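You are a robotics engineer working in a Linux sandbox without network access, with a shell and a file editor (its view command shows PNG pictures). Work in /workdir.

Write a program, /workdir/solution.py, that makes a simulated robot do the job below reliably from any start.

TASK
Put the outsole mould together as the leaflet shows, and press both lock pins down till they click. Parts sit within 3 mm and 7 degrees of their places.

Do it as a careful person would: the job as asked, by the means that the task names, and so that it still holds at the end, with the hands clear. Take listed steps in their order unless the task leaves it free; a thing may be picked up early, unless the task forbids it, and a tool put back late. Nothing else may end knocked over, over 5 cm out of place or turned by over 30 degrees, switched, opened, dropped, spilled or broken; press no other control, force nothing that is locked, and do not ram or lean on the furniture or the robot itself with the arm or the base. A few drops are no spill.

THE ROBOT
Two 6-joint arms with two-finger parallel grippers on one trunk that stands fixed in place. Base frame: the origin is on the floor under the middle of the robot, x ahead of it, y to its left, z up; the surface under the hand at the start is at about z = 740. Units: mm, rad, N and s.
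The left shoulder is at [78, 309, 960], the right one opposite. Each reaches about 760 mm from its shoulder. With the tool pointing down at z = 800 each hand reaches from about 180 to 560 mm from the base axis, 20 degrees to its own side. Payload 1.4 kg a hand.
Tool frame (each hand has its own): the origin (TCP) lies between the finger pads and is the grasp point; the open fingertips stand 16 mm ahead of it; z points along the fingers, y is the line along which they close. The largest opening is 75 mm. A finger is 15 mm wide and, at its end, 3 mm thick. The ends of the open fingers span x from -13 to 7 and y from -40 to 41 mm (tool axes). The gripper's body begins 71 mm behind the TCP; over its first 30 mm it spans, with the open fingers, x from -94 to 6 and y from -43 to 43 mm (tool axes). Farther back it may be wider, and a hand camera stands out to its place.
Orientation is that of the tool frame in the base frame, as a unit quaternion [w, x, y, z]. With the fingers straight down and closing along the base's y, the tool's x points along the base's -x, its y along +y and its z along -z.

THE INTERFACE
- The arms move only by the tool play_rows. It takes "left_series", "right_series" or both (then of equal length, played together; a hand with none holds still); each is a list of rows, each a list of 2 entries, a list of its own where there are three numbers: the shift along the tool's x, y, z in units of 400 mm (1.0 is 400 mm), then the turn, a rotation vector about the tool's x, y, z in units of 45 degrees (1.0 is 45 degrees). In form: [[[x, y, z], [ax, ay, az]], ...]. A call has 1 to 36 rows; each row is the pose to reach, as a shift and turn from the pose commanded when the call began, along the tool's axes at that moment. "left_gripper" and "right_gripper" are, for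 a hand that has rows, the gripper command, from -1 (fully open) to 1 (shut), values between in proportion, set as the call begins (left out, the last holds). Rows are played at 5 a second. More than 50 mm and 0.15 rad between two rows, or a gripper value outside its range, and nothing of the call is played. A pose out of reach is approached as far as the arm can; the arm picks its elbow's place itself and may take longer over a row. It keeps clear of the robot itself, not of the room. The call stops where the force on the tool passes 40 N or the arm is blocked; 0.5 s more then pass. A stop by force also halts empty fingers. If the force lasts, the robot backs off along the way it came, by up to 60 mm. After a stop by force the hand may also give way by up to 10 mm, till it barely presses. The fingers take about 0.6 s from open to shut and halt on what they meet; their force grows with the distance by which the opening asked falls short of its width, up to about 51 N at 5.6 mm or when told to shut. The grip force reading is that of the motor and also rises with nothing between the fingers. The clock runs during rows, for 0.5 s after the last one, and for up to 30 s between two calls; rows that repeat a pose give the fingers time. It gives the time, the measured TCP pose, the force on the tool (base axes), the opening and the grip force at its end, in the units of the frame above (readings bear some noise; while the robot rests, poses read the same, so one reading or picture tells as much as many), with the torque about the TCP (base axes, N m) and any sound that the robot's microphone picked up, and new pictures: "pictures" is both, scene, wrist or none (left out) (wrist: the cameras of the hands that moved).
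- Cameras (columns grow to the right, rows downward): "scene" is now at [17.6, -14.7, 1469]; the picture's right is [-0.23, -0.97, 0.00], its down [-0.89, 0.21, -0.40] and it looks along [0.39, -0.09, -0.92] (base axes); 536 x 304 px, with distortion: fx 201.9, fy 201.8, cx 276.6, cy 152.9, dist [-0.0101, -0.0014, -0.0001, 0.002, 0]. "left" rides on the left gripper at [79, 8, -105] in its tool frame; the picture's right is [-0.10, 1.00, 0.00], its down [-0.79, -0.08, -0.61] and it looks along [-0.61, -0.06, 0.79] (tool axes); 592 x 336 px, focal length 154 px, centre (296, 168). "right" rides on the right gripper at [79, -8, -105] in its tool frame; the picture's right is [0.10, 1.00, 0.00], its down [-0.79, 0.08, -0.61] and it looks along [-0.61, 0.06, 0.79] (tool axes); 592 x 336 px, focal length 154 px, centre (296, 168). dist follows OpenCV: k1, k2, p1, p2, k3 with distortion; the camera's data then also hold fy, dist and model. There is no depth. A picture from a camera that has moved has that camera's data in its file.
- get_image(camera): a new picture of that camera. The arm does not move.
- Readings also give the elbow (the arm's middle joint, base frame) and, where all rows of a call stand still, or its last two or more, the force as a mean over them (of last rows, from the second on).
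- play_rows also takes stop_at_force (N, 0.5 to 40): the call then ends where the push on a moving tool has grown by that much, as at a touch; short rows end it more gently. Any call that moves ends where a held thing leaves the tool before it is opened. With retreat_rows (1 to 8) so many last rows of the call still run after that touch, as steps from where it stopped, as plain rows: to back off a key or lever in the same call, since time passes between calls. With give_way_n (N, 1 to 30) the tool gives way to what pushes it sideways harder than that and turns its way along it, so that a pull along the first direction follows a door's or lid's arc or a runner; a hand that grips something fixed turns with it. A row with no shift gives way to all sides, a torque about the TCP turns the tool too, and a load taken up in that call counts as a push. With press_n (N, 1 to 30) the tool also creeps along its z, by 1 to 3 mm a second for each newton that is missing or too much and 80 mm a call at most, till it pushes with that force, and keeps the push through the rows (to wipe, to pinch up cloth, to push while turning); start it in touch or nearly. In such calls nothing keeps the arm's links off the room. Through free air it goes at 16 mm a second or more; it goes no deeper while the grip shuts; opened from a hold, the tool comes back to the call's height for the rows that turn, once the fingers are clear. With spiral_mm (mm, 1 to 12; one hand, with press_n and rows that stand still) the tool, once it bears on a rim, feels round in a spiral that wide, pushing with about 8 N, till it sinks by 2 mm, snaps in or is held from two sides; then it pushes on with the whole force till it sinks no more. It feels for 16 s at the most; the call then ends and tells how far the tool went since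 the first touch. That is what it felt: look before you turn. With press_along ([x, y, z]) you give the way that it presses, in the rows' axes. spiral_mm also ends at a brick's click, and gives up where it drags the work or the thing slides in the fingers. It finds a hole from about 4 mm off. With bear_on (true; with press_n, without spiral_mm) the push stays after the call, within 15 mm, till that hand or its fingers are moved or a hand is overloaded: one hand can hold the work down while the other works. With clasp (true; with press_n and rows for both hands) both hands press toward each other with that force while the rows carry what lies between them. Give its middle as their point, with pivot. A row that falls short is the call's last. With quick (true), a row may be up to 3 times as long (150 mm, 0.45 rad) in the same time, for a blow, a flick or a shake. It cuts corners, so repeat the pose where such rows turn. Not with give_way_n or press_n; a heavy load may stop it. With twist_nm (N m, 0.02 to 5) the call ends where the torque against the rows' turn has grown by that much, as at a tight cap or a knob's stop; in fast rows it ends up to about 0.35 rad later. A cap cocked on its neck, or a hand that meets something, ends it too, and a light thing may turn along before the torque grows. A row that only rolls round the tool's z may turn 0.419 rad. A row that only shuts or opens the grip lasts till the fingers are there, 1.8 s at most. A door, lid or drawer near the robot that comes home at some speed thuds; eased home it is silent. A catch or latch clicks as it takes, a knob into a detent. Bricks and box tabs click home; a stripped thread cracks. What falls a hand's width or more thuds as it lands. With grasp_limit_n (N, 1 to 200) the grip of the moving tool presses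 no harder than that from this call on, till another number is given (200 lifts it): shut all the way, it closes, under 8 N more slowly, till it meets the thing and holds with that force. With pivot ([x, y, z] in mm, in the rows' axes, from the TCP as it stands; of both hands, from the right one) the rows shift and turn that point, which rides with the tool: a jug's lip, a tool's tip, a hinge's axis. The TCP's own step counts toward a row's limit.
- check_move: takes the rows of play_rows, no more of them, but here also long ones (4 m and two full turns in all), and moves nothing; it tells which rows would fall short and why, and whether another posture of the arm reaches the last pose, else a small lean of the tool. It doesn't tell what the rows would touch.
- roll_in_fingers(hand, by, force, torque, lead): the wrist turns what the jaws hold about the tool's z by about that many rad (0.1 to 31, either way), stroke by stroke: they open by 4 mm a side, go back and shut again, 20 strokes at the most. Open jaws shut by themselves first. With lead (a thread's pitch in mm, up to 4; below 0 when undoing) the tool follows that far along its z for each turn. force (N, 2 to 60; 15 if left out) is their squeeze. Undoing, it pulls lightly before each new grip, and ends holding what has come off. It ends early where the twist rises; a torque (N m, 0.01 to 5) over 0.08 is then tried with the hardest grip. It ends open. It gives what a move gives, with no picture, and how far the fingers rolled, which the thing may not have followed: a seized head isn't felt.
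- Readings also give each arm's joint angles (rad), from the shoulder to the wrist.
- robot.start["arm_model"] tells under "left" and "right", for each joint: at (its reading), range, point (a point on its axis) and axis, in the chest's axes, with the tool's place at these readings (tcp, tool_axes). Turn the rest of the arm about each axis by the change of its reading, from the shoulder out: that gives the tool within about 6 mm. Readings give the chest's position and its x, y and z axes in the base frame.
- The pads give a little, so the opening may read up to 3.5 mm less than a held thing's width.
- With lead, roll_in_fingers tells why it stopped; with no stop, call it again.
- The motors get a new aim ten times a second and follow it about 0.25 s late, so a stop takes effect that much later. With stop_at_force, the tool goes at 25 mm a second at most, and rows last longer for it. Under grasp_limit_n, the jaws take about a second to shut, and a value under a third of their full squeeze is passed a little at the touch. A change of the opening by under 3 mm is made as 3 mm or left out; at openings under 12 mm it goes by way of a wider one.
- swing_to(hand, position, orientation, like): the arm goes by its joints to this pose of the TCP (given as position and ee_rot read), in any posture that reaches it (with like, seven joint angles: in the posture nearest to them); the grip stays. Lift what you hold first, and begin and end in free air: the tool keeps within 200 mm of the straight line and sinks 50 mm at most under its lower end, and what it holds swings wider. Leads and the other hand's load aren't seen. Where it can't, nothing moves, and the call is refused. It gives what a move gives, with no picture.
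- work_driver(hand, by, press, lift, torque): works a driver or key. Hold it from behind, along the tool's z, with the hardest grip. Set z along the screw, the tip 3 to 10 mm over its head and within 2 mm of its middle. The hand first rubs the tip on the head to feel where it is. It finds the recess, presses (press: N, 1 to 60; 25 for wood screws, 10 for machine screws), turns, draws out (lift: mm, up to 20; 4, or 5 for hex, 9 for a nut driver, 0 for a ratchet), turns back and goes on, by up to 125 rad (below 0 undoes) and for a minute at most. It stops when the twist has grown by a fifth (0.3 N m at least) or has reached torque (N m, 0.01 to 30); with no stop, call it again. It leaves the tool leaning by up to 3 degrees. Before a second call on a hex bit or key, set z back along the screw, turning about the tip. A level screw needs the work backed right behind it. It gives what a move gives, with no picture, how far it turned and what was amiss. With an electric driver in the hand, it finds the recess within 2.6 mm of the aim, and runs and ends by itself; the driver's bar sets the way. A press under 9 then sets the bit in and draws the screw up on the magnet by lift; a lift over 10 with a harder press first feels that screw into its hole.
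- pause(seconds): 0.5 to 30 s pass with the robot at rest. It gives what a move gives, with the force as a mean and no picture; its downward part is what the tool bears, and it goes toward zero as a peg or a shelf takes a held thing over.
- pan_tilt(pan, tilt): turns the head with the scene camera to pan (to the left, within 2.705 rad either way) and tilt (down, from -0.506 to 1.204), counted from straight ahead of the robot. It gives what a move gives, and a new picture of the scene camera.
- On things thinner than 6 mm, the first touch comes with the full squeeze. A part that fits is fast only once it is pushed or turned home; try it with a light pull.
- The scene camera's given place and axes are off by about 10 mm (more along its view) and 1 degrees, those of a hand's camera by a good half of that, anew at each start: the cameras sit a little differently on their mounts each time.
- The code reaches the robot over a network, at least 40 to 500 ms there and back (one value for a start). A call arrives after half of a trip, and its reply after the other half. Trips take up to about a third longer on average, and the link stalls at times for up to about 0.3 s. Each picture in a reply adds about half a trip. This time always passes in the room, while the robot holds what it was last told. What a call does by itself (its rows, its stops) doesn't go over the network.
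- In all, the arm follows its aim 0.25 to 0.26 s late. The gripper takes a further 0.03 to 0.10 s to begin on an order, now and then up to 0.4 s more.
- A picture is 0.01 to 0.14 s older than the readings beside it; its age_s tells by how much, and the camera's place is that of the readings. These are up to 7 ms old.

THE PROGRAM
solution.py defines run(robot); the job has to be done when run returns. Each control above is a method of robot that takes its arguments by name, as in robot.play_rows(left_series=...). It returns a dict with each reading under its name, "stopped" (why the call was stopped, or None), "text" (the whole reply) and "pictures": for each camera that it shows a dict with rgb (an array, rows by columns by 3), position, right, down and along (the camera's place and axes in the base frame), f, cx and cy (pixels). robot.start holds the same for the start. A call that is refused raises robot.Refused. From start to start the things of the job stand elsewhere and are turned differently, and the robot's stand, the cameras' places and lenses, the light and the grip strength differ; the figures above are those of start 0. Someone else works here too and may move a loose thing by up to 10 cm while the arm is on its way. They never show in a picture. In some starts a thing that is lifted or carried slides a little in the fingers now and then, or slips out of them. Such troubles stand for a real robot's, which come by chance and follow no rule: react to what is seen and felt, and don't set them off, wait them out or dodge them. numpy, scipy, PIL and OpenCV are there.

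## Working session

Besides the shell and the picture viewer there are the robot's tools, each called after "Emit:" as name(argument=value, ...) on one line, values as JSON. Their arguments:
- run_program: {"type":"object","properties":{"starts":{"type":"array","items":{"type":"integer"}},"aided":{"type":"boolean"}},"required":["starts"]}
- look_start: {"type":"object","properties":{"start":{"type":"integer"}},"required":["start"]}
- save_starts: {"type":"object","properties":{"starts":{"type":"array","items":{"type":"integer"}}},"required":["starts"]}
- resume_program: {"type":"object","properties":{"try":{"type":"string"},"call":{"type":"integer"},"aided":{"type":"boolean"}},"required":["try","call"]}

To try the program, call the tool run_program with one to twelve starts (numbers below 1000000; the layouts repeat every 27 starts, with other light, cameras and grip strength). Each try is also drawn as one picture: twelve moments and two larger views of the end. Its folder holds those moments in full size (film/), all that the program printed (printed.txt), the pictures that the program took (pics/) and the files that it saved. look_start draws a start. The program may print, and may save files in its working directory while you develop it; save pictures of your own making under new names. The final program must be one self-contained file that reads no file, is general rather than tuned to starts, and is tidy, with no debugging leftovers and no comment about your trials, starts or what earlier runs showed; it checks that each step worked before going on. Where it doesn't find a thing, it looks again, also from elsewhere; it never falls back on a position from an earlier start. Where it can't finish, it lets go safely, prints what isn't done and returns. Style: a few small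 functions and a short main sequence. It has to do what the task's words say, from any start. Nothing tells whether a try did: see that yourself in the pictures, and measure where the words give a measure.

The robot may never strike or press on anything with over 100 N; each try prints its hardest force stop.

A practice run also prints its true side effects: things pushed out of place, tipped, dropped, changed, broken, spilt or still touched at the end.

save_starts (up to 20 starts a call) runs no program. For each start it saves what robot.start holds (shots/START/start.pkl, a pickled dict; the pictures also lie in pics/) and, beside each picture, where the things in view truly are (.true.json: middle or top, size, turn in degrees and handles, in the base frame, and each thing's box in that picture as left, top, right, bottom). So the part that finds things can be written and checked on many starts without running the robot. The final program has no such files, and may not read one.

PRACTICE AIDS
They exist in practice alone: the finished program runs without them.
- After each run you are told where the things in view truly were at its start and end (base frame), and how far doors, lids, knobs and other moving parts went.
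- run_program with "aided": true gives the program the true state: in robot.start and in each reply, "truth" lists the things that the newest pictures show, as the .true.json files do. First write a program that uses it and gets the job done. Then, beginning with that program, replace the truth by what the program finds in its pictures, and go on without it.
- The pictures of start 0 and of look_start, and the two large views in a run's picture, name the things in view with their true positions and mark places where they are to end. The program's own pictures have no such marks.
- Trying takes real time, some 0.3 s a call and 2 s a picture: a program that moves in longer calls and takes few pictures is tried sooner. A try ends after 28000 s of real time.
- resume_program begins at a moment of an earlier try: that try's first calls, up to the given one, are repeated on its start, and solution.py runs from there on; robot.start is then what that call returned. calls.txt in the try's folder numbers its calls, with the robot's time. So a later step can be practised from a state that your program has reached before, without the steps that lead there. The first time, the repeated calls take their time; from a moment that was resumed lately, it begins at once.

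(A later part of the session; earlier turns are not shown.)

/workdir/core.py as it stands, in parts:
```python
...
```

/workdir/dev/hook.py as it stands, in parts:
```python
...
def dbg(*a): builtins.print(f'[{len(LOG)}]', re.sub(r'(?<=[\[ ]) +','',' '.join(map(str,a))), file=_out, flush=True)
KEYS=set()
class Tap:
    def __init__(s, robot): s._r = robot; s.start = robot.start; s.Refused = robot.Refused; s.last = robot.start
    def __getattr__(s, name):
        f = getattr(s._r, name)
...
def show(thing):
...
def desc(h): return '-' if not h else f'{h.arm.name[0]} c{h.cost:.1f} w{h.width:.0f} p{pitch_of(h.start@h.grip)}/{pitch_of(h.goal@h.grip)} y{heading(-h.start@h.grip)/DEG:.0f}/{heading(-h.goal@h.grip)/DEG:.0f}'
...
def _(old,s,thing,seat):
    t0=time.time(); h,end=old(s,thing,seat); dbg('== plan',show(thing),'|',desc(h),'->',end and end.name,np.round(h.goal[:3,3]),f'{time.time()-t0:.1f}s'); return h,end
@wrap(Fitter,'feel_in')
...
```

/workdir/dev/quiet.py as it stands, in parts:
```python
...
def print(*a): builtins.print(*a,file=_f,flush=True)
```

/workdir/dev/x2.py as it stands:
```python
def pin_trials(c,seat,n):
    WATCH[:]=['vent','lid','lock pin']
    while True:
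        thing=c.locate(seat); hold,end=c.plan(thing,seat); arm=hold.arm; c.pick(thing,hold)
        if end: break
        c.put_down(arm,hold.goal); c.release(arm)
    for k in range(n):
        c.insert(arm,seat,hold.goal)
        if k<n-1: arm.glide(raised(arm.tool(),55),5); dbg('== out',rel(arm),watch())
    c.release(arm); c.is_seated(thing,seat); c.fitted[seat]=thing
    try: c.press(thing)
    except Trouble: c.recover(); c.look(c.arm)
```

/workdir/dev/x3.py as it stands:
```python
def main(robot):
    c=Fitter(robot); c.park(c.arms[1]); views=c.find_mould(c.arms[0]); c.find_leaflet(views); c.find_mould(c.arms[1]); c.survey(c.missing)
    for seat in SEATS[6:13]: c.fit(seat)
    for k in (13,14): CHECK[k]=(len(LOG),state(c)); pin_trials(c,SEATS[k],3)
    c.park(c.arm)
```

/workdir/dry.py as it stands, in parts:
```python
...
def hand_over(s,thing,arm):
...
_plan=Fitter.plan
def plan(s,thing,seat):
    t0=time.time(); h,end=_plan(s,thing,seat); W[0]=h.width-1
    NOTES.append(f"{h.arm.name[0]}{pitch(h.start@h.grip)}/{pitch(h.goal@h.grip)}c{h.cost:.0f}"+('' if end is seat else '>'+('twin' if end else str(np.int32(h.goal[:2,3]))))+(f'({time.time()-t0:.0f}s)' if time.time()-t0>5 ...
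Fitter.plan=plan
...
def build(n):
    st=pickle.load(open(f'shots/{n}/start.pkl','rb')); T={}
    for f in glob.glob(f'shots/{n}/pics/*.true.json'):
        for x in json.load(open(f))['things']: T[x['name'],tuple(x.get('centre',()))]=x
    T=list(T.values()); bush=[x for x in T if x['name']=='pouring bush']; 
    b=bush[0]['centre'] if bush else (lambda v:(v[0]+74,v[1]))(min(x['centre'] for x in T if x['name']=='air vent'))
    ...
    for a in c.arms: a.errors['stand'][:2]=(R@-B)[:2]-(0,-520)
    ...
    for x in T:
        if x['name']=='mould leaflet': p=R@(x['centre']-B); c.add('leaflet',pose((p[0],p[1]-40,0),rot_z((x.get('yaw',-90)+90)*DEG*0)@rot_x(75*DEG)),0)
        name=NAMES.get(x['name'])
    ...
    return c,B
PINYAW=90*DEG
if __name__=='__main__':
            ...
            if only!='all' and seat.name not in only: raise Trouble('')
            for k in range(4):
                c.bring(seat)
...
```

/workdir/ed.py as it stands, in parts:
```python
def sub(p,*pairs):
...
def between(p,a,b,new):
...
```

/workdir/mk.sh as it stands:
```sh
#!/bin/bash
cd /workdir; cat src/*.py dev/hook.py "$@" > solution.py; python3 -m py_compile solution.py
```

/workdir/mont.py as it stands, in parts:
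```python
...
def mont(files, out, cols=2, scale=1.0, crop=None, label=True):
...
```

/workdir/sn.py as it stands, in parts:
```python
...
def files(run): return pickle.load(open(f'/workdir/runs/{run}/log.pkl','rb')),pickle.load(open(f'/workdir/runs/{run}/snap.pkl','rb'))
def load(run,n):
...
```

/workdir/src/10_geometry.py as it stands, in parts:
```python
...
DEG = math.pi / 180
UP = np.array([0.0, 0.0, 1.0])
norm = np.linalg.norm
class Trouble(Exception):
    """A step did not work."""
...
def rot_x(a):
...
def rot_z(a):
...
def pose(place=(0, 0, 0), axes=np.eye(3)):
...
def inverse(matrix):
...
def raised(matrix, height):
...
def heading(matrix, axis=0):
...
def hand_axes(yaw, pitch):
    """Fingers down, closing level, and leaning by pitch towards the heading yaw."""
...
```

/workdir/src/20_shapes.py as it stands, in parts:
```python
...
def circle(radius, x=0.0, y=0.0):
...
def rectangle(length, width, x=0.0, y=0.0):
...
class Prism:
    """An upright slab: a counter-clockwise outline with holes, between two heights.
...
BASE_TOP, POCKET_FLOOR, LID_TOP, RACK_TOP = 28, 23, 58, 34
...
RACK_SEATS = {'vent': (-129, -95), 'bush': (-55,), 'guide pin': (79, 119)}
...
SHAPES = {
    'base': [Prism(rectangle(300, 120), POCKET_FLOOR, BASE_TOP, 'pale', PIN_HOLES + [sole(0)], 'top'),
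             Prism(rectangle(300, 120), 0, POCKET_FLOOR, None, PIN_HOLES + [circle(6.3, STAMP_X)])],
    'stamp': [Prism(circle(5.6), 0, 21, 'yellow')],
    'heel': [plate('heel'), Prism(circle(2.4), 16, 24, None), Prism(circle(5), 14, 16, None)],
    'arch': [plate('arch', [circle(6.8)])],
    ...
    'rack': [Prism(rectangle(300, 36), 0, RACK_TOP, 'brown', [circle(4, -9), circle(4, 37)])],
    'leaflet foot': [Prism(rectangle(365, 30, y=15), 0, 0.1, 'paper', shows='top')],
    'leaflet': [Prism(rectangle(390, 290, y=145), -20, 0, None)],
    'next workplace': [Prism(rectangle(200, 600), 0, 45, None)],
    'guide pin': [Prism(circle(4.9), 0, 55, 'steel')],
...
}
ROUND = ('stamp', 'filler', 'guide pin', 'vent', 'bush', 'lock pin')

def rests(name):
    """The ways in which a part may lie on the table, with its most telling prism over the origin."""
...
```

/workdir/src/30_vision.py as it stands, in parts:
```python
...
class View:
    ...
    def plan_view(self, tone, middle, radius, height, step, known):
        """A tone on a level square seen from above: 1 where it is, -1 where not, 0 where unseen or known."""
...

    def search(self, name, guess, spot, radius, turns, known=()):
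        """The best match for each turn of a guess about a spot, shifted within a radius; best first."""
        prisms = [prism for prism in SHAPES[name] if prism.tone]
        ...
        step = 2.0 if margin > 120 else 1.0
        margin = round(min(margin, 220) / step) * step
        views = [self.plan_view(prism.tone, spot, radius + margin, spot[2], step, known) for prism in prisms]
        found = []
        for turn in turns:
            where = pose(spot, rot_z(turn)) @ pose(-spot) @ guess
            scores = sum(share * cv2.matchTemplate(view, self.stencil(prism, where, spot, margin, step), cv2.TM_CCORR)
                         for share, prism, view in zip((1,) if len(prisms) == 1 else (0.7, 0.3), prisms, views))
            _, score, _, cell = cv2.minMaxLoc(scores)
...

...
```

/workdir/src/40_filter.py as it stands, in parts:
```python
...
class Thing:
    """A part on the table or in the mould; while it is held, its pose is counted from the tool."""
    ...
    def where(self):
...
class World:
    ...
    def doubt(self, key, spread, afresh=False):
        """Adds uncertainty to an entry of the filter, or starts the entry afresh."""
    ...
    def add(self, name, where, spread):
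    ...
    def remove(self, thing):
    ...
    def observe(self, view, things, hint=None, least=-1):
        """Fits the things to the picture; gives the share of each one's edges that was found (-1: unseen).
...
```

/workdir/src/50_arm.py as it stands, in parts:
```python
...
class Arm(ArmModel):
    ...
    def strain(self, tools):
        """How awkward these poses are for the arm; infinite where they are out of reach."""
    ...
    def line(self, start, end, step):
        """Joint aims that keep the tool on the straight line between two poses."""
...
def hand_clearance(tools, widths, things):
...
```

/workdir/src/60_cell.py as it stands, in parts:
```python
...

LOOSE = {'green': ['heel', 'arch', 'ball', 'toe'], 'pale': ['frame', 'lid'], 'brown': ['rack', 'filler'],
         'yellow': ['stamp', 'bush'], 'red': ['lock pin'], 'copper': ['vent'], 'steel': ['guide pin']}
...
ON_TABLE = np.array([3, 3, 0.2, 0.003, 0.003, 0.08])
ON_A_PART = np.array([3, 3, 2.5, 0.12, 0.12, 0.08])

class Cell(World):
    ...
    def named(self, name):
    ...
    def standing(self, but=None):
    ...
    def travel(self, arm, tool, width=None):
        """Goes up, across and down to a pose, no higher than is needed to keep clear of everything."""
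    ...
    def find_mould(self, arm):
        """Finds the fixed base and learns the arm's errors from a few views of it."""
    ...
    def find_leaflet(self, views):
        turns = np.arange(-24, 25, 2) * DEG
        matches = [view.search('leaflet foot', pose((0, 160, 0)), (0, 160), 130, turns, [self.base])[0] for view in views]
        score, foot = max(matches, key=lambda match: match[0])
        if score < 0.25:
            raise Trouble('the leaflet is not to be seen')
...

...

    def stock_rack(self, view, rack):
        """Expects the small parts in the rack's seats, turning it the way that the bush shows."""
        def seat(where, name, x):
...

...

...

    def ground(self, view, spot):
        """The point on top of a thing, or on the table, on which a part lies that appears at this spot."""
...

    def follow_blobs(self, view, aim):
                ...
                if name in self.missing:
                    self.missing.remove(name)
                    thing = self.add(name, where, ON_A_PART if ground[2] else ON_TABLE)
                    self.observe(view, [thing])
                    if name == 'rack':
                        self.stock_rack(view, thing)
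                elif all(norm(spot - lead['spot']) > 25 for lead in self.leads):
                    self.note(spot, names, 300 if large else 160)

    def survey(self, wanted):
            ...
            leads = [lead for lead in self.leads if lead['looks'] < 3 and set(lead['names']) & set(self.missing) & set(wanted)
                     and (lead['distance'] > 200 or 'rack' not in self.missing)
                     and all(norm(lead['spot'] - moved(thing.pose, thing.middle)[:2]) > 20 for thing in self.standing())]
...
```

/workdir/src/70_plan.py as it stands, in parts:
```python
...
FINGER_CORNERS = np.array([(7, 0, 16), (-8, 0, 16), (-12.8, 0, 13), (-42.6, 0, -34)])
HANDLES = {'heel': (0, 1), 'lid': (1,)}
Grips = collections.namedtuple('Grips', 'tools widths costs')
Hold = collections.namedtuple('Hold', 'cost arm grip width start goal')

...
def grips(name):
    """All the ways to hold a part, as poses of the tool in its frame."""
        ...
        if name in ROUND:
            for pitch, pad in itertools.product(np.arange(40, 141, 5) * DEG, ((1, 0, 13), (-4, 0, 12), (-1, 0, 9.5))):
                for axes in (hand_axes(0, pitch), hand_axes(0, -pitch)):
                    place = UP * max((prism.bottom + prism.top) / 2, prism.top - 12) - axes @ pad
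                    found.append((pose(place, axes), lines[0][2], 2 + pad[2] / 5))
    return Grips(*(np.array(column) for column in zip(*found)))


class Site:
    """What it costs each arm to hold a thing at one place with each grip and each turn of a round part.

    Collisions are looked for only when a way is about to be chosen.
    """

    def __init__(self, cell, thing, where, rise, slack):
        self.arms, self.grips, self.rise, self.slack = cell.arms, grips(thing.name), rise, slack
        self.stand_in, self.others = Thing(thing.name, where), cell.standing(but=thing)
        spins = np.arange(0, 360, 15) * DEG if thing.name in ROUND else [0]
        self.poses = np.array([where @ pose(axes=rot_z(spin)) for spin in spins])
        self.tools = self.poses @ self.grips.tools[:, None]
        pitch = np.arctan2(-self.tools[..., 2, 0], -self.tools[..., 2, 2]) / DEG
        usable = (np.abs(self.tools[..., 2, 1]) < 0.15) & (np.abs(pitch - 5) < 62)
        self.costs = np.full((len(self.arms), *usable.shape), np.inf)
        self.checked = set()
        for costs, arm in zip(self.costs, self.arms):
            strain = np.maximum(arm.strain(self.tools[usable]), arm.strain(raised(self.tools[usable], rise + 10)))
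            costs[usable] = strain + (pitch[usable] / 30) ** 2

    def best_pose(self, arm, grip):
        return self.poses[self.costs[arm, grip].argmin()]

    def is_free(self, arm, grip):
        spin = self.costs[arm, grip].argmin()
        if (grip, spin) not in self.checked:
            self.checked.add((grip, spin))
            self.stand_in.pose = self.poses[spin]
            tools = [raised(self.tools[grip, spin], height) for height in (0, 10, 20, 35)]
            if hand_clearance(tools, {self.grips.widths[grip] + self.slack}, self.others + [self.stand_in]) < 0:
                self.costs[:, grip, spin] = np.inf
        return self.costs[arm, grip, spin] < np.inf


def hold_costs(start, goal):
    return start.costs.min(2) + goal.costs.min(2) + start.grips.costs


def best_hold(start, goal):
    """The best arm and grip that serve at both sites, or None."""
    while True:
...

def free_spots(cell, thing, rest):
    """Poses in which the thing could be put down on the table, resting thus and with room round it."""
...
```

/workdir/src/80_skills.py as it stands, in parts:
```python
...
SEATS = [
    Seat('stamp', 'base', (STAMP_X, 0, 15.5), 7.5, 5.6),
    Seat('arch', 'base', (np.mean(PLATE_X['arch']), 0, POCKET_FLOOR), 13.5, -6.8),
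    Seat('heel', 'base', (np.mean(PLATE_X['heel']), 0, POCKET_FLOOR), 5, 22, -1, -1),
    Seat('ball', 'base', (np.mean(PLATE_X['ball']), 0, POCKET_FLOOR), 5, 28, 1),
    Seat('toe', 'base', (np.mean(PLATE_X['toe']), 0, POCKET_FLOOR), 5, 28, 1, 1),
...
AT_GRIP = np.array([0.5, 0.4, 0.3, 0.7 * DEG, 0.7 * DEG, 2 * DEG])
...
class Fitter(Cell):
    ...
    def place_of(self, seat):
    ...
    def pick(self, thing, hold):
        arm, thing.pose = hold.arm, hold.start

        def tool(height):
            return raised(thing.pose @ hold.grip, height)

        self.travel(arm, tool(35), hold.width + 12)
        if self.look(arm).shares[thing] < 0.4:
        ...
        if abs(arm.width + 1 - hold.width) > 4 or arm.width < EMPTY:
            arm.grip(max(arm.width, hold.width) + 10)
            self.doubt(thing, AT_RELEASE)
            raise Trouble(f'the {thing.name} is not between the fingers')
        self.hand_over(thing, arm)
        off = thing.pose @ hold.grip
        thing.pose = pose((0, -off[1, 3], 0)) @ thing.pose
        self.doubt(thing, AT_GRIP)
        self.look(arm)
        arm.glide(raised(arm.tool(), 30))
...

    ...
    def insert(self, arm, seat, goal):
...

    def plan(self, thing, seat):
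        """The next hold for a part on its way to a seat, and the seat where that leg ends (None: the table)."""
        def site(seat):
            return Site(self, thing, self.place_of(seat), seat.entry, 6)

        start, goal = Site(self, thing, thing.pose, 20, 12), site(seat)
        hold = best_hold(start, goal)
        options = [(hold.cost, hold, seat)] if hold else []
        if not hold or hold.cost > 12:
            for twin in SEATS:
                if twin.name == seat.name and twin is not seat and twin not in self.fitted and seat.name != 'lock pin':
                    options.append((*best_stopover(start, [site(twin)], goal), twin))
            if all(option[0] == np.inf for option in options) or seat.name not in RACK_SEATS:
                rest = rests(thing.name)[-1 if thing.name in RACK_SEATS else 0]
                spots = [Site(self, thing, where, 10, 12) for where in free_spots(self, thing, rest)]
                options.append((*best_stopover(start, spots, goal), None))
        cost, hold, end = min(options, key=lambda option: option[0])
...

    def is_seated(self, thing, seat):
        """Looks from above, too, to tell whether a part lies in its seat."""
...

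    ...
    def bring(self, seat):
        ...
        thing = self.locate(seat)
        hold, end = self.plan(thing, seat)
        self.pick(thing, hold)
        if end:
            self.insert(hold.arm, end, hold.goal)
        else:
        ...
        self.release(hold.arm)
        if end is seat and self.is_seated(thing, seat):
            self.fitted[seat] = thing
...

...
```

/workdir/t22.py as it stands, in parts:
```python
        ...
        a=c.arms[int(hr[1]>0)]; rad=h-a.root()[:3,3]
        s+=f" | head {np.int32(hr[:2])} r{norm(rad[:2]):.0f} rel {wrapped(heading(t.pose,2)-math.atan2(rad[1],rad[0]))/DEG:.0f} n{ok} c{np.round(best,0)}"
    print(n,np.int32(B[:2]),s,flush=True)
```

```bash
cd /workdir; sed -i 's/^PINYAW=90\*DEG/PINYAW=-90*DEG/' dry.py; sed -i 's/s+=f" | head {np.int32(hr\[:2\])} r{norm(rad\[:2\]):.0f}/s+=f" | head {np.int32(h[:2])} r{norm(rad[:2]):.0f} tip{norm((t.pose[:3,3]-a.root()[:3,3])[:2]):.0f}/' t22.py; python3 t22.py
```

```text
0 [547 -89]  | head [-190  198] r714 tip748 rel -130 n[0 0] c[inf inf] | head [-209  112] r626 tip677 rel 170 n[ 0 27] c[inf  4.]
1 [547 -89]  | head [-420 -201] r287 tip278 rel 75 n[  1 125] c[inf  2.] | head [-386 -144] r343 tip382 rel 137 n[ 0 69] c[inf  1.]
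2 [497 110]  | head [-150 -208] r232 tip207 rel 56 n[ 15 108] c[3. 1.] | head [-158   70] r509 tip464 rel -28 n[ 0 28] c[inf inf]
3 [597 -89]  | head [-125 -184] r441 tip414 rel 56 n[32 65] c[1. 1.] | head [-431   89] r628 tip651 rel 114 n[0 0] c[inf inf]
4 [547 -89]  | head [-357  -19] r468 tip420 rel -19 n[ 0 33] c[inf inf] | head [-259  238] r737 tip696 rel -36 n[0 0] c[inf inf]
5 [497  60]  | head [-426  -74] r408 tip358 rel -15 n[ 0 42] c[inf  1.] | head [-315  119] r561 tip607 rel -152 n[ 0 36] c[inf inf]
6 [547 -39]  | head [-421 -149] r347 tip340 rel 78 n[  0 129] c[inf  2.] | head [-243  108] r603 tip603 rel -87 n[0 0] c[inf inf]
7 [447  10]  | head [-445  -61] r361 tip406 rel 148 n[ 0 63] c[inf  1.] | head [-396   88] r487 tip536 rel -160 n[ 0 47] c[inf  1.]
8 [447  10]  | head [-445   -4] r413 tip437 rel 115 n[  0 119] c[inf  1.] | head [-129   74] r488 tip535 rel -153 n[21 47] c[inf  4.]
9 [547  10]  | head [-70 -67] r474 tip445 rel -54 n[30 47] c[inf inf] | head [-315 -209] r279 tip244 rel 45 n[ 3 84] c[inf inf]
10 [547  10]  | head [-393   15] r513 tip563 rel 165 n[ 0 42] c[inf  1.] | head [-403 -125] r379 tip426 rel 153 n[ 0 60] c[inf  1.]
11 [547  60]  | head [-469 -184] r380 tip355 rel 58 n[ 0 81] c[inf  1.] | head [-173    1] r492 tip544 rel -172 n[ 0 45] c[inf inf]
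12 [547 110]  | head [ -19 -226] r311 tip362 rel -167 n[117  60] c[4. 1.] | head [-171 -176] r311 tip261 rel 15 n[ 0 51] c[inf  1.]
13 [447  60]  | head [-470 -205] r293 tip264 rel 51 n[ 0 92] c[inf  1.] | head [-259  166] r554 tip542 rel -74 n[ 0 12] c[inf 14.]
14 [547  60]  | head [-317  166] r658 tip708 rel -163 n[ 0 21] c[inf  5.] | head [-365 -117] r390 tip440 rel -160 n[ 0 60] c[inf  1.]
15 [547 -39]  | head [-377   21] r510 tip463 rel 24 n[ 0 27] c[inf  1.] | head [-369 -177] r311 tip265 rel -25 n[ 0 54] c[inf  2.]
16 [447 -89]  | head [-382 -161] r225 tip277 rel 179 n[ 0 48] c[inf  1.] | head [-113  127] r583 tip558 rel -59 n[22 30] c[inf  7.]
17 [497 -39]  | head [-179 -204] r283 tip245 rel 40 n[54 65] c[2. 1.]
18 [447 -39]  | head [-176 -232] r225 tip275 rel -163 n[96 54] c[2. 1.] | head [-421   67] r461 tip508 rel 152 n[ 0 51] c[inf  1.]
19 [547  60]  | head [-100  -83] r427 tip378 rel 18 n[ 6 39] c[inf  1.] | head [-298 -180] r313 tip359 rel 152 n[ 0 66] c[inf inf]
```

```bash
cd /workdir; grep -v 'glide err' runs/031_start5/out.txt | cut -c1-200 | sed -n 3,12p; python3 mont.py v/a.png 1 0.9 runs/031_start5/o0025.jpg runs/031_start5/o0027.jpg
```

```text
[25] look l [-294. -107. 173.] inn [0.4 0.3 0.4] bas82 q3 0.1 | 
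[25]  recognise [-232. -46. 0.] lid@80:0.95 lid@-100:0.49 frame@80:0.42 -> lid [-229.5 -37.5 0. ] yaw 80.0 up [0. 0.] true err [-1.6 0.4 0. ] yaw 82 tilt 0
[25]  recognise [-328. -21. 0.] rack@-90:0.55 rack@90:0.52 -> rack [-328.1 -31.1 0. ] yaw -90.0 up [0. 0.] 
[27] look l [-432. -89. 59.] inn [0.2 -1.7 -0.6] lid70 rac50 ven0 bus0 gui20 gui19 q3 -0.3 | 
[27]  recognise [-283. -82. 0.] filler@-0:0.00 -> None
[27]  recognise [-283. -82. 0.] stamp@-0:0.27 -> None
[27]  recognise [-420. -115. 0.] lock pin@-153:0.65 lock pin@95:0.36 lock pin@175:0.31 -> lock pin [-428.9 -64.8 10.1] yaw -80.0 up [9.9 -56.4] true err [-1.9 -0.4 0. ] yaw 192 tilt 90
[29] look l [-278. -60. 66.] inn [-0.1 1.2 1.7] bas70 lid91 rac50 ven0 bus4 loc73 q3 0.1 | 
[29]  recognise [35. -127. 0.] frame@25:0.61 frame@-155:0.27 -> frame [3.1 -129. 0. ] yaw 25.0 up [0. 0.] true err [-0.1 -0.3 0. ] yaw 24 tilt 0
[31] look l [-349. 147. 70.] inn [-0.4 0. 0.6] lid58 rac25 gui15 gui26 q3 -0.4 | 
```

View /workdir/v/a.png

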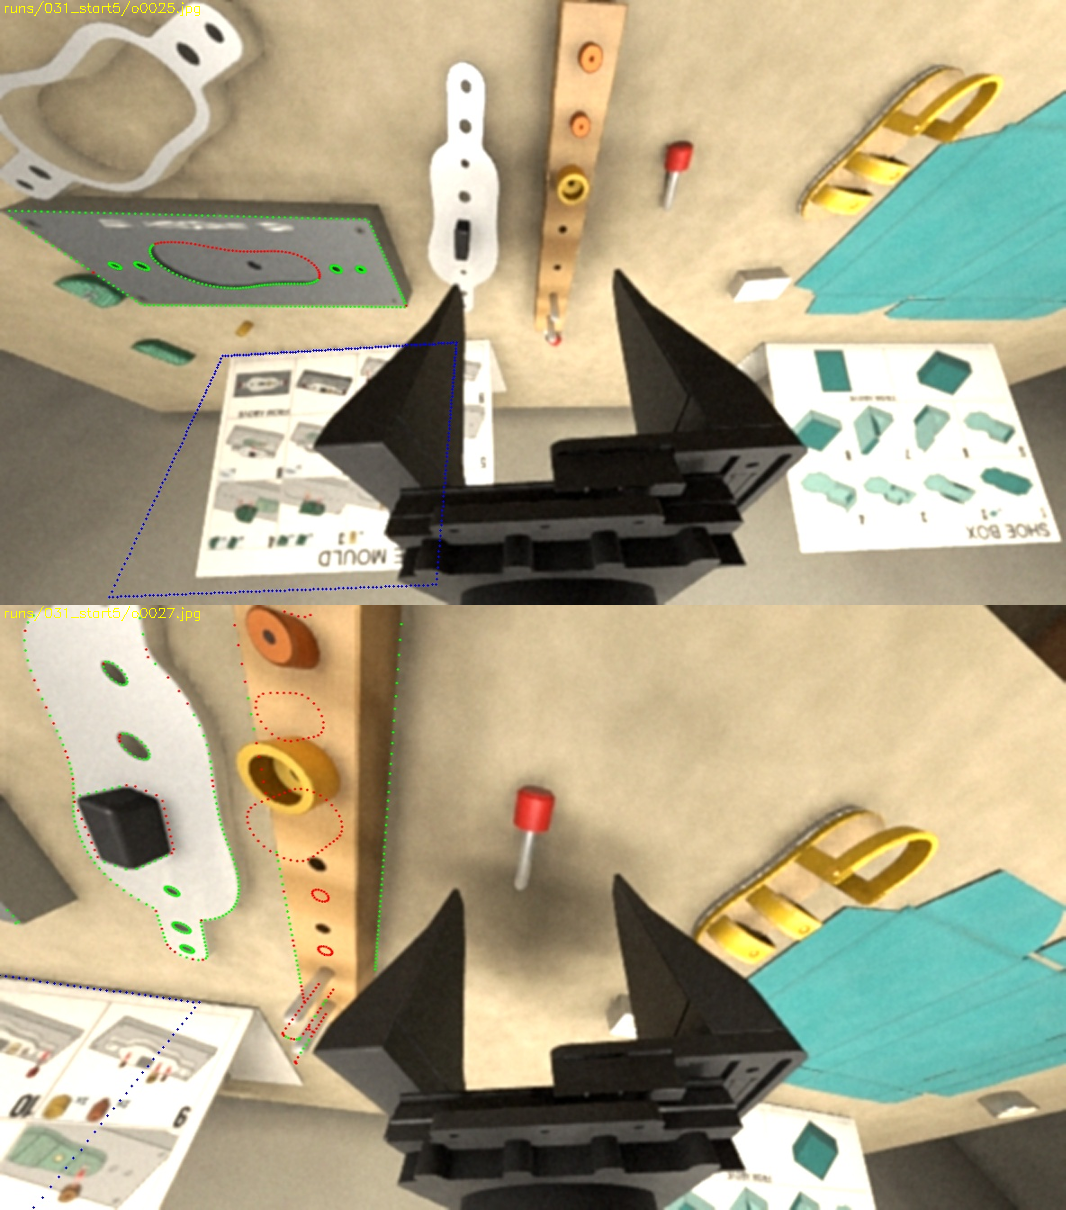

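```bash
cd /workdir; cat ed.py; cat ch.py; cat sn.py | head -40
```

```text
def sub(p,*pairs):
    p='/workdir/'+p; s=open(p).read()
    for a,b in zip(pairs[::2],pairs[1::2]):
        assert a in s,(p,a); s=s.replace(a,b)
    open(p,'w').write(s)
def between(p,a,b,new):
    p='/workdir/'+p; s=open(p).read(); i=s.index(a); j=s.index(b,i) if b else len(s); open(p,'w').write(s[:i]+new+s[j:])
# ch.py run name n... : chains looks over snapshots with the present code
from sn import *
run,name=sys.argv[1:3]; ns=list(map(int,sys.argv[3:])); (st,L),S=files(run); c,a,v=load(run,ns[0])
for i,n in enumerate(ns):
    if i:
        s=S[n]; a=[x for x in c.arms if x.name==s['arm']][0]; d=s['arms'][a.name]; a.travel=np.abs(a.angles-d['angles']); a.angles,a.direction,a.width=d['angles'],d['direction'],d['width']; c.age(a); v=View(a,L[n-1][2]['pictures'][a.name])
    c.look(a,v); t=min(c.named(name),key=lambda t:norm(moved(t.where(),t.middle)-a.tool()[:3,3])); w=t.where()
    print(n,np.round(w[:3,3],1),np.round(w[:2,2]/DEG,1),round(heading(w)/DEG,1),round(v.shares[t],2),'sd',np.round(np.sqrt(np.diag(c.covariance[c.slots[t],c.slots[t]]))*[1,1,1,57,57,57],1))
from core import *
import core,functools
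class Fake:
    Refused=Exception
    def __init__(s,st): s.start=st
@functools.lru_cache(2)
def files(run): return pickle.load(open(f'/workdir/runs/{run}/log.pkl','rb')),pickle.load(open(f'/workdir/runs/{run}/snap.pkl','rb'))
def load(run,n):
    (st,L),S=files(run); S=S[n]; c=[x for x in (globals().get('Fitter'),globals().get('Cell')) if x][0](Fake(st)); A={a.name:a for a in c.arms}
    for t in list(c.things): c.remove(t)
    for name,where,h in S['things']:
        t=c.add(name,where.copy(),np.zeros(6)); t.holder=A.get(h)
        if h: A[h].load=t
    c.base=c.things[0]; c.covariance=np.float64(S['cov'])
    for h,d in S['arms'].items():
        A[h].__dict__.update({k:({kk:vv.copy() for kk,vv in v.items()} if k=='errors' else v) for k,v in d.items()}); A[h].aim=A[h].angles
    a=A[S['arm']]; c.arm=a
    return c,a,View(a,L[n-1][2]['pictures'][a.name])
def ortho(v,M,z,w,h,res):
    u,t=np.meshgrid((np.arange(int(w*res))+.5)/res-w/2,-((np.arange(int(h*res))+.5)/res-h/2))
    P=moved(M,np.stack([u,t,np.full_like(u,z)],-1)); return np.clip(sampled(v.rgb,v.pixels(P))[...,::-1]*150/np.exp(v.arm.table_light),0,255).astype(np.uint8)
def crop(c,v,point,things,half=45,scale=6):
    im=drawview(c,v,[t for t in things if t.prisms[0].tone],scale); x,y=np.int32(v.pixels(np.array(point,float))*scale); im=np.pad(im,((half*scale,)*2,(half*scale,)*2,(0,0)))
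    return im[y:y+2*half*scale,x:x+2*half*scale]
```

```bash
cd /workdir; cat > t24.py <<'E'
from sn import *
ims=[]
for run in ('031_start5','031_start2'):
    (st,L),S=files(run); ns=sorted(S)[:10]; V=[]
    c,_,_=load(run,sorted(S)[11]); lf=c.named('leaflet')[0]; print(run,ns,lf.pose[:3,3],heading(lf.pose)/DEG)
    for k,n in enumerate(ns):
        if k%5==0: continue
        _,a,v=load(run,ns[k+1] if k+1<10 else sorted(S)[10]); 
        c2,a,v=load(run,n); c2.observe(v,[c2.base,None]); V.append(v)
    P=[v.plan_view('paper',(0,160),360,0,2,[c.base]) for v in V]
    for p in (sum(P[:4])/4,sum(P[4:])/4,sum(P)/8): ims.append(cv2.cvtColor(np.uint8(np.clip(127+127*p[60:260][::-1],0,255)),cv2.COLOR_GRAY2BGR))
    t=[x for l in L for x in (l[2].get('truth') or []) if x['name']=='mould leaflet'][0]; print({k:t[k] for k in t if k!='box'})
mont(ims,'v/a.png',3,1)
E
python3 t24.py
```

```text
031_start5 [4, 6, 8, 10, 12, 15, 17, 19, 21, 23] [  6. 202.   0.] 6.0
{'name': 'mould leaflet', 'centre': [780.0, 103.0, 873.0], 'size': [420.0, 193.0, 265.0], 'yaw': -83.0, 'tilt': 0, 'foot_top_z': [740.0, 1005.0]}
031_start2 [4, 6, 8, 10, 12, 15, 17, 19, 21, 23] [102. 144.   0.] 0.0
{'name': 'mould leaflet', 'centre': [731.0, 49.0, 873.0], 'size': [420.0, 193.0, 265.0], 'yaw': -90.0, 'tilt': 0, 'foot_top_z': [740.0, 1005.0]}
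```

View /workdir/v/a.png

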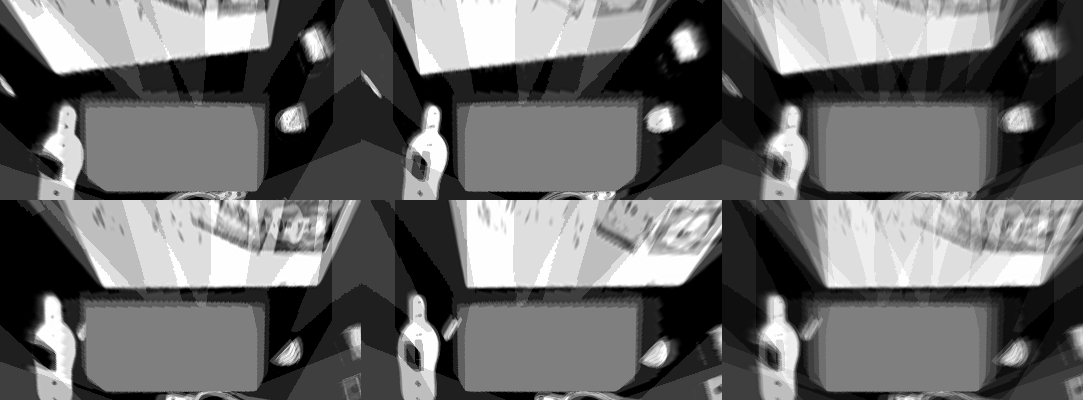

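```bash
cd /workdir; cat > e.py <<'E'
from ed import *
sub('src/20_shapes.py',
"""    'leaflet foot': [Prism(rectangle(365, 30, y=15), 0, 0.1, 'paper', shows='top')],
    'leaflet': [Prism(rectangle(390, 290, y=145), -20, 0, None)],
""","""    'leaflet foot': [Prism(rectangle(425, 16, y=8), 0, 0.1, 'paper', shows='top')],
    'leaflet': [Prism(rectangle(430, 290, y=145), -150, 0, None)],
""",
"""ROUND = (""","""SHAPES['stocked rack'] = SHAPES['rack'] + [Prism(circle(12, *RACK_SEATS['bush']), RACK_TOP, RACK_TOP + 18.5, 'yellow')]
ROUND = (""")
sub('src/30_vision.py',
"""turns, known=()):
        \"\"\"The best match for each turn of a guess about a spot, shifted within a radius; best first.\"\"\"""",
"""turns, known=(), more_views=()):
        \"\"\"The best match for each turn of a guess about a spot, shifted within a radius; best first.\"\"\"""",
"""        views = [self.plan_view(prism.tone, spot, radius + margin, spot[2], step, known) for prism in prisms]
""","""        plans = [np.mean([view.plan_view(prism.tone, spot, radius + margin, spot[2], step, known)
                          for view in (self, *more_views)], 0) for prism in prisms]
""",
"cv2.matchTemplate(view, self","cv2.matchTemplate(plan, self",
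"for share, prism, view in zip((1,) if len(prisms) == 1 else (0.7, 0.3), prisms, views))","for share, prism, plan in zip((1,) if len(prisms) == 1 else (0.7, 0.3), prisms, plans))",
"margin = round(min(margin, 220) / step) * step","margin = round(min(margin, 250) / step) * step")
sub('src/60_cell.py',
"'brown': ['rack', 'filler']","'brown': ['stocked rack', 'filler']",
"or 'rack' not in self.missing)","or self.named('rack'))",
"""        matches = [view.search('leaflet foot', pose((0, 160, 0)), (0, 160), 130, turns, [self.base])[0] for view in views]
        score, foot = max(matches, key=lambda match: match[0])
        if score < 0.25:""","""        score, foot = views[0].search('leaflet foot', pose((0, 160, 0)), (0, 160), 160, turns, [self.base], views[1:])[0]
        if score < 0.1:""",
"np.arange(-24, 25, 2) * DEG","np.arange(-24, 25) * DEG",
"""                    self.missing.remove(name)
                    thing = self.add(name, where, ON_A_PART if ground[2] else ON_TABLE)
                    self.observe(view, [thing])
                    if name == 'rack':
                        self.stock_rack(view, thing)
                elif all(""","""                    self.missing.remove(name)
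                    if name == 'stocked rack':
                        self.stock_rack(view, where)
                    else:
                        self.observe(view, [self.add(name, where, ON_A_PART if ground[2] else ON_TABLE)])
                if (not name or name in self.missing) and all(""")
between('src/60_cell.py',"    def stock_rack","    def ground",'''    def stock_rack(self, view, where):
        """Expects the small parts in the rack's seats; the rack counts as found only if the bush is seen there."""
        things = [self.add('rack', where, ON_TABLE)]
        self.observe(view, things)
        for name, seats in RACK_SEATS.items():
            depth = 20 if name == 'guide pin' else 7
            things += [self.add(name, things[0].pose @ pose((x, 0, RACK_TOP - depth)), IN_RACK) for x in seats]
        if self.observe(view, self.named('bush'))[0][0] < 0.45:
            self.missing.append('stocked rack')
            for thing in things:
                self.remove(thing)

''')
sub('src/60_cell.py',"ON_A_PART = ","IN_RACK = np.array([2, 2, 0.5, 0.01, 0.01, 0])\nON_A_PART = ")

sub('src/70_plan.py',
"HANDLES = {'heel': (0, 1), 'lid': (1,)}","HANDLES = {'heel': (0, 1), 'lid': (1,), 'lock pin': (0, 1)}\nPAD = np.array([0, 0, 12])",
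"'cost arm grip width start goal'","'cost arm grip width opening start goal seat'",
"""            for pitch, pad in itertools.product(np.arange(40, 141, 5) * DEG, ((1, 0, 13), (-4, 0, 12), (-1, 0, 9.5))):
                for axes in (hand_axes(0, pitch), hand_axes(0, -pitch)):
                    place = UP * max((prism.bottom + prism.top) / 2, prism.top - 12) - axes @ pad
                    found.append((pose(place, axes), lines[0][2], 2 + pad[2] / 5))
""","""            heights = np.arange(max((prism.bottom + prism.top) / 2, prism.top - 12), prism.bottom + 5, -12)
            for pitch, pad in itertools.product(np.arange(40, 141, 5) * DEG, ((1, 0, 13), (-4, 0, 12), (-1, 0, 9.5))):
                for axes, height in itertools.product((hand_axes(0, pitch), hand_axes(0, -pitch)), heights):
                    cost = 2 + pad[2] / 5 + (SHAPES[name][0].top - height) / 30
                    found.append((pose(UP * height - axes @ pad, axes), lines[0][2], cost))
""")
between('src/70_plan.py',"class Site:","def free_spots",'''class Site:
    """What it costs each arm to hold a thing at one place, for each grip and each stance that it allows.

    A round part allows any turn about its axis. A lying rod may also be taken askew, as the pads swivel
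    it into line. Collisions are looked for only when a stance is about to be chosen.
    """

    def __init__(self, cell, thing, where, seat=None):
        self.arms, self.grips, self.seat = cell.arms, grips(thing.name), seat
        self.obstacles, self.checked = cell.standing(but=thing) + [Thing(thing.name, where)], set()
        spins = np.arange(0, 360, 15) * DEG if thing.name in ROUND else [0]
        self.tools = np.array([where @ pose(axes=rot_z(spin)) for spin in spins]) @ self.grips.tools[:, None]
        lying = abs(where[2, 2]) < 0.3
        swivels = np.array([0, -20, 20, -40, 40] if lying and where is thing.pose else [0]) * DEG
        self.tools = np.hstack([swivelled(self.tools, swivel) for swivel in swivels])
        swivel, width = np.abs(np.repeat(swivels, len(spins))), self.grips.widths[:, None]
        self.openings = width / np.cos(swivel) + 18 * np.tan(swivel) + (6 if seat else 12)
        pitch = np.arctan2(-self.tools[..., 2, 0], -self.tools[..., 2, 2]) / DEG
        tilt = np.abs(self.tools[..., 2, 1])
        usable = (tilt < (0.55 if lying else 0.15)) & (np.abs(pitch - 5) < 62) & ((swivel == 0) | (width < 12))
        awkward = (pitch / 30) ** 2 + (tilt / 0.2) ** 2 + 3 * (swivel > 0) + (swivel / 0.35) ** 2
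        self.costs = np.full((len(self.arms), *usable.shape), np.inf)
        for costs, arm in zip(self.costs, self.arms):
            above = raised(self.tools[usable], 10 + (seat.entry if seat else 15))
            costs[usable] = np.maximum(arm.strain(self.tools[usable]), arm.strain(above)) + awkward[usable]
        self.least = self.costs.min(2)

    def stance(self, arm, grip):
        """The thing's pose as it lies in the fingers in the best stance, and the opening that this takes."""
        best = self.costs[arm, grip].argmin()
        return self.tools[grip, best] @ inverse(self.grips.tools[grip]), self.openings[grip, best]

    def is_free(self, arm, grip):
        best = self.costs[arm, grip].argmin()
        if (grip, best) not in self.checked:
            self.checked.add((grip, best))
            tools = [raised(self.tools[grip, best], height) for height in (0, 10, 20, 35)]
            if hand_clearance(tools, {self.openings[grip, best]}, self.obstacles) < 0:
                self.costs[:, grip, best] = np.inf
                self.least[:, grip] = self.costs[:, grip].min(1)
        return self.costs[arm, grip, best] < np.inf

    def cheapest(self, onward):
        """The free arm and grip that cost least here and onward, and that cost."""
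        while True:
            costs = self.least + onward
            arm, grip = np.unravel_index(costs.argmin(), costs.shape)
            if costs[arm, grip] == np.inf or self.is_free(arm, grip):
                return arm, grip, costs[arm, grip]


def swivelled(tools, angle):
    """The tool poses turned about the upright line through their pads."""
    pads, turned = tools[..., :3, 3] + tools[..., :3, :3] @ PAD, pose(axes=rot_z(angle)) @ tools
    turned[..., :3, 3] += pads - pads @ rot_z(angle).T
    return turned


def first_hold(start, stopovers, goal):
    """The first hold on the cheapest way from start to goal by two stopovers at most, or None."""
    sites = [goal, *stopovers]
    while True:
        holding = np.array([site.least for site in sites])
        left, onward = np.r_[0, np.full(len(stopovers), np.inf)], []
        for _ in range(3 if stopovers else 1):
            onward.append(holding + start.grips.costs + left[:, None, None])
            left = np.minimum(left, (holding + onward[-1].min(0)).min((1, 2)) + 1)
        here, holds = start, []
        for costs in reversed(onward):
            arm, grip, cost = here.cheapest(costs.min(0))
            there = sites[costs[:, arm, grip].argmin()]
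            if cost == np.inf and here is start:
                return None
            if cost == np.inf or not there.is_free(arm, grip):
                break
            pick_up, opening = here.stance(arm, grip)
            holds.append(Hold(cost, start.arms[arm], start.grips.tools[grip], start.grips.widths[grip], opening,
                              pick_up, there.stance(arm, grip)[0], there.seat))
            here = there
            if here is goal:
                return holds[0]


''')
between('src/80_skills.py',"    def plan(self","    def is_seated",'''    def plan(self, thing, seat):
        """The hold for the next leg of a part's way to a seat; a like seat or the table may serve for a new grip."""
        start, goal = Site(self, thing, thing.pose), Site(self, thing, self.place_of(seat), seat)
        hold = first_hold(start, [], goal)
        if not hold or hold.cost > 12:
            twins = [Site(self, thing, self.place_of(twin), twin) for twin in SEATS if twin.name == seat.name
                     and twin is not seat and twin not in self.fitted and seat.name in RACK_SEATS]
            hold = first_hold(start, twins, goal)
            if not hold or seat.name not in RACK_SEATS:
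                rest = rests(thing.name)[-1 if thing.name in RACK_SEATS else 0]
                hold = first_hold(start, [Site(self, thing, where) for where in free_spots(self, thing, rest)], goal)
        if not hold:
            raise Trouble(f'no hand can take the {thing.name}')
        return hold

''')
sub('src/80_skills.py',
"""        hold, end = self.plan(thing, seat)
        self.pick(thing, hold)
        if end:
            self.insert(hold.arm, end, hold.goal)""","""        hold = self.plan(thing, seat)
        self.pick(thing, hold)
        if hold.seat:
            self.insert(hold.arm, hold.seat, hold.goal)""",
"if end is seat and","if hold.seat is seat and",
"""        arm, thing.pose = hold.arm, hold.start

        def tool(height):
            return raised(thing.pose @ hold.grip, height)

        self.travel(arm, tool(35), hold.width + 12)""","""        arm, turn = hold.arm, inverse(thing.pose) @ hold.start

        def tool(height):
            return raised(thing.pose @ turn @ hold.grip, height)

        self.travel(arm, tool(35), hold.opening)""",
"""            arm.grip(max(arm.width, hold.width) + 10)""","""            arm.grip(max(arm.width + 10, hold.opening))""",
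"""        self.hand_over(thing, arm)
        off = thing.pose @ hold.grip""","""        thing.pose = thing.pose @ turn
        self.hand_over(thing, arm)
        off = thing.pose @ hold.grip""",
"        self.doubt(thing, AT_GRIP)\n","        self.doubt(thing, AT_GRIP * (1 + 6 * norm(turn[:2, 2])))\n")
sub('dev/hook.py',"h,end=old(s,thing,seat); dbg('== plan',show(thing),'|',desc(h),'->',end and end.name,np.round(h.goal[:3,3]),f'{time.time()-t0:.1f}s'); return h,end","h=old(s,thing,seat); dbg('== plan',show(thing),'|',desc(h),f'o{h.opening:.0f} tilt{(h.start@h.grip)[2,1]:.2f}','->',h.seat and h.seat.name,np.round(h.goal[:3,3]),f'{time.time()-t0:.1f}s'); return h")
sub('dev/x2.py',"hold,end=c.plan(thing,seat)","hold=c.plan(thing,seat); end=hold.seat")
sub('dry.py',"h,end=_plan(s,thing,seat);","h=_plan(s,thing,seat); end=h.seat;","else '')); return h,end","else '')+(f' o{h.opening:.0f}w{h.width:.0f}t{(h.start@h.grip)[2,1]:.1f}' if thing.name=='lock pin' else '')); return h",
"pose((p[0],p[1]-40,0),rot_z((x.get('yaw',-90)+90)*DEG*0)@rot_x(75*DEG))","pose((p[0],p[1],0),rot_z((x.get('yaw',-90)+90)*DEG))@pose((0,-96,0),rot_x(75*DEG))","for k in range(4):","for k in range(5):")
for f in ('dev/full.py','dev/x3.py'):
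    sub(f,"views=c.find_mould(c.arms[0]); c.find_leaflet(views); c.find_mould(c.arms[1]);","c.find_leaflet(c.find_mould(c.arms[0])+c.find_mould(c.arms[1]));")
E
python3 e.py; cat par.sh; (time python3 dry.py "lock pin" 0 1 2 3 4 5 6 7 8 9 > d1.txt 2>&1) 2>&1 | grep real & python3 dry.py "lock pin" 10 11 12 13 14 15 16 17 18 19 > d2.txt 2>&1; wait; cut -c1-260 d1.txt d2.txt
```

```text
#!/bin/bash
# par.sh runs variant...
export OMP_NUM_THREADS=1 OPENBLAS_NUM_THREADS=1; R=$1; shift
printf '%s\0' "$@" | xargs -0 -P2 -I{} sh -c 'python3 /workdir/replay.py "$0" "$1" 2>&1 | tail -4' $R {}
real	2m0.279s
0 [547 -89] loc l40/40c19>[ 122 -220](6s) o32w20t0.0 r-35/55c8 o32w20t-0.0 L4/4 q-1.1 | loc **no hand can take the lock pin**
1 [547 -89] loc l0/0c14>[ -24 -193](7s) o32w20t0.0 r-35/55c8 o32w20t-0.0 L4/4 q-0.9 | loc l-5/-5c14>[-325 -246](7s) o32w20t0.0 l-35/55c8 o32w20t0.0 L4/4 q-0.8
2 [497 110] loc l15/15c15>[-210 -217] o19w7t0.0 l-35/55c8 o32w20t0.0 L4/4 q-0.9 | loc l-35/55c8 o32w20t0.0 L4/4 q-0.9
3 [597 -89] loc r15/15c15>[ 185 -246](5s) o32w20t0.0 r-35/55c8 o32w20t-0.0 L4/4 q-1.1 | loc l0/0c28>[-325 -246] o19w7t-0.5 l-35/55c9 o32w20t0.0 L4/4 q-1.1
4 [547 -89] loc **no hand can take the lock pin** | loc l0/0c15>[-325 -246] o19w7t0.0 l-35/55c8 o32w20t-0.0 L4/4 q-1.1
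5 [497  60] loc l30/30c19>[ 262 -220] o19w7t0.0 r-35/55c8 o32w20t-0.0 L4/4 q-1.1 | loc l0/0c13>[-210 -217] o32w20t0.0 l-35/55c8 o32w20t0.0 L4/4 q-0.9
6 [547 -39] loc l0/0c24>[-255 -246] o19w7t0.5 l-35/55c9 o32w20t-0.0 L4/4 q-0.9 | loc l-5/-5c15>[-325 -246](6s) o32w20t0.0 l-35/55c8 o32w20t-0.0 L4/4 q-1.0
7 [447  10] loc l15/15c14>[ 192 -220] o32w20t0.0 r-35/55c8 o32w20t-0.0 L4/4 q-1.0 | loc l45/-45c10 o32w20t0.0 L4/4
8 [447  10] loc l20/20c15>[ 192 -220](8s) o19w7t0.0 r-35/55c8 o32w20t-0.0 L4/4 q-1.0 | loc l0/0c15>[ 122 -220](7s) o32w20t0.0 r-35/55c8 o32w20t-0.0 L4/4 q-0.9
9 [547  10] loc **no hand can take the lock pin** | loc l-5/-5c15>[-255 -246](6s) o19w7t0.0 l-35/55c8 o32w20t-0.0 L4/4
10 [547  10] loc l20/20c15>[ 192 -220](6s) o32w20t0.0 r-35/55c8 o32w20t-0.0 L4/4 q-1.1 | loc l45/-45c11 o32w20t0.0 L4/4 q-0.9
11 [547  60] loc l20/20c15>[ 185 -193](5s) o19w7t0.0 r-35/55c8 o32w20t-0.0 L4/4 q-1.1 | loc l0/0c14>[-185 -246](5s) o32w20t0.0 l-35/55c8 o32w20t0.0 L4/4 q-0.8
12 [547 110] loc r-35/55c11 o32w20t0.0 L4/4 q-1.1 | loc l-25/65c11 o32w20t0.0 L4/4 q-0.8
13 [447  60] loc l10/10c18>[-210 -217](5s) o32w20t0.3 l-35/55c7 o32w20t0.0 L4/4 q-1.1 | loc l0/0c14>[-210 -217](7s) o32w20t0.0 l-35/55c8 o32w20t-0.0 L4/4 q-1.0
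14 [547  60] loc l50/50c18>[ 332 -220] o32w20t0.0 r-35/55c8 o32w20t-0.0 L4/4 q-1.1 | loc l0/0c16>[-157 -220](7s) o19w7t0.0 l-25/65c12 o32w20t-0.0 L4/4 q-0.8
15 [547 -39] loc l15/15c15>[  24 -246] o32w20t0.0 r-35/55c8 o32w20t0.0 L4/4 q-1.1 | loc l0/0c15>[-255 -246] o19w7t0.0 l-35/55c8 o32w20t0.0 L4/4 q-1.0
16 [447 -89] loc l20/20c19>[-236 -210](8s) o19w7t0.3 l-25/65c11 o32w20t-0.0 L4/4 q-1.1 | loc l0/0c14>[  52 -220](6s) o32w20t0.0 r-35/55c8 o32w20t-0.0 L4/4 q-1.0
17 [497 -39] loc l-35/55c8 o32w20t0.0 L4/4
18 [447 -39] loc l5/5c14>[ 122 -220](5s) o32w20t0.0 r-35/55c8 o32w20t-0.0 L4/4 q-1.0 | loc l45/-45c10 o32w20t0.0 L4/4
19 [547  60] loc l10/10c14>[-185 -246] o32w20t0.0 l-35/55c8 o32w20t0.0 L4/4 q-0.8 | loc l-10/-10c16>[-157 -220](7s) o19w7t0.0 l-25/65c12 o32w20t-0.0 L4/4 q-0.8
```

```bash
cd /workdir; X=dev/x2.py python3 res.py 031_start2 13 "CHECK[13]=(0,state(c)); pin_trials(c,SEATS[13],3); CHECK[14]=(len(LOG),state(c)); pin_trials(c,SEATS[14],3); c.park(c.arm)"
```

```text
resume 031_start2 at call 323
```

Emit:
resume_program(try="031_start2", call=323, aided=true)

```text
start 2: the program ran to its end; ended at 910 s after 107 calls; force stops 0; side effects: none; picture: runs/032_start2/film.png
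truly, at the start (base frame, mm): heel tread plate middle [327.0, -238.0, 752.0], turned 88.0 degrees; arch tread plate middle [425.0, -214.0, 747.0], turned -75.0 degrees; ball tread plate middle [515.0, -224.0, 747.0], turned 112.0 degrees; toe tread plate middle [489.0, -101.0, 747.0], turned -133.0 degrees; size stamp middle [595.0, -74.0, 750.0], turned 149.0 degrees; heel filler middle [609.0, -196.0, 745.0], turned -7.0 degrees; mould frame middle [377.0, 0.0, 751.0], turned 79.0 degrees; mould lid middle [478.0, 348.0, 755.0], turned 1.0 degrees; guide pin middle [567.0, 435.0, 782.0], turned -90.0 degrees; air vent middle [353.0, 435.0, 776.0], turned -90.0 degrees; air vent middle [319.0, 435.0, 776.0], turned -90.0 degrees; pouring bush middle [393.0, 435.0, 779.0], turned -90.0 degrees; lock pin middle [274.0, 246.0, 750.0], turned 136.0 degrees; lock pin middle [550.0, 280.0, 750.0], turned 58.0 degrees; mould leaflet middle [731.0, 49.0, 873.0], turned -90.0 degrees
truly, at the end (base frame, mm): heel tread plate middle [327.0, -238.0, 752.0], turned 88.0 degrees; arch tread plate middle [425.0, -214.0, 747.0], turned -75.0 degrees; ball tread plate middle [515.0, -224.0, 747.0], turned 112.0 degrees; toe tread plate middle [489.0, -101.0, 747.0], turned -133.0 degrees; size stamp middle [595.0, -74.0, 750.0], turned 149.0 degrees; heel filler middle [609.0, -196.0, 745.0], turned -7.0 degrees; mould frame middle [496.0, 110.0, 779.0], turned -90.0 degrees; mould lid middle [497.0, 111.0, 805.0], turned -90.0 degrees; air vent middle [630.0, 47.0, 750.0], turned -130.0 degrees; guide pin middle [497.0, 16.0, 780.0], turned -123.0 degrees; pouring bush middle [498.0, 146.0, 803.0], turned -116.0 degrees; lock pin middle [497.0, -9.0, 786.0], turned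 123.0 degrees; lock pin middle [300.0, 320.0, 750.0], turned 92.0 degrees; yellow sandal middle [377.0, 695.0, 760.0], turned -5.0 degrees; buckle pack middle [527.0, 695.0, 751.0], turned -82.0 degrees
truly, parts that move: shoe box lid flap turns from 90 (shut) to 0 (open) degrees: 0 at the start, 0 to 0 on the way, 0 at the end
ile "solution.py", line 1401, in pick
    raise Trouble(f'the {thing.name} is not where it was')
<run_path>.Trouble: the lock pin is not where it was
```

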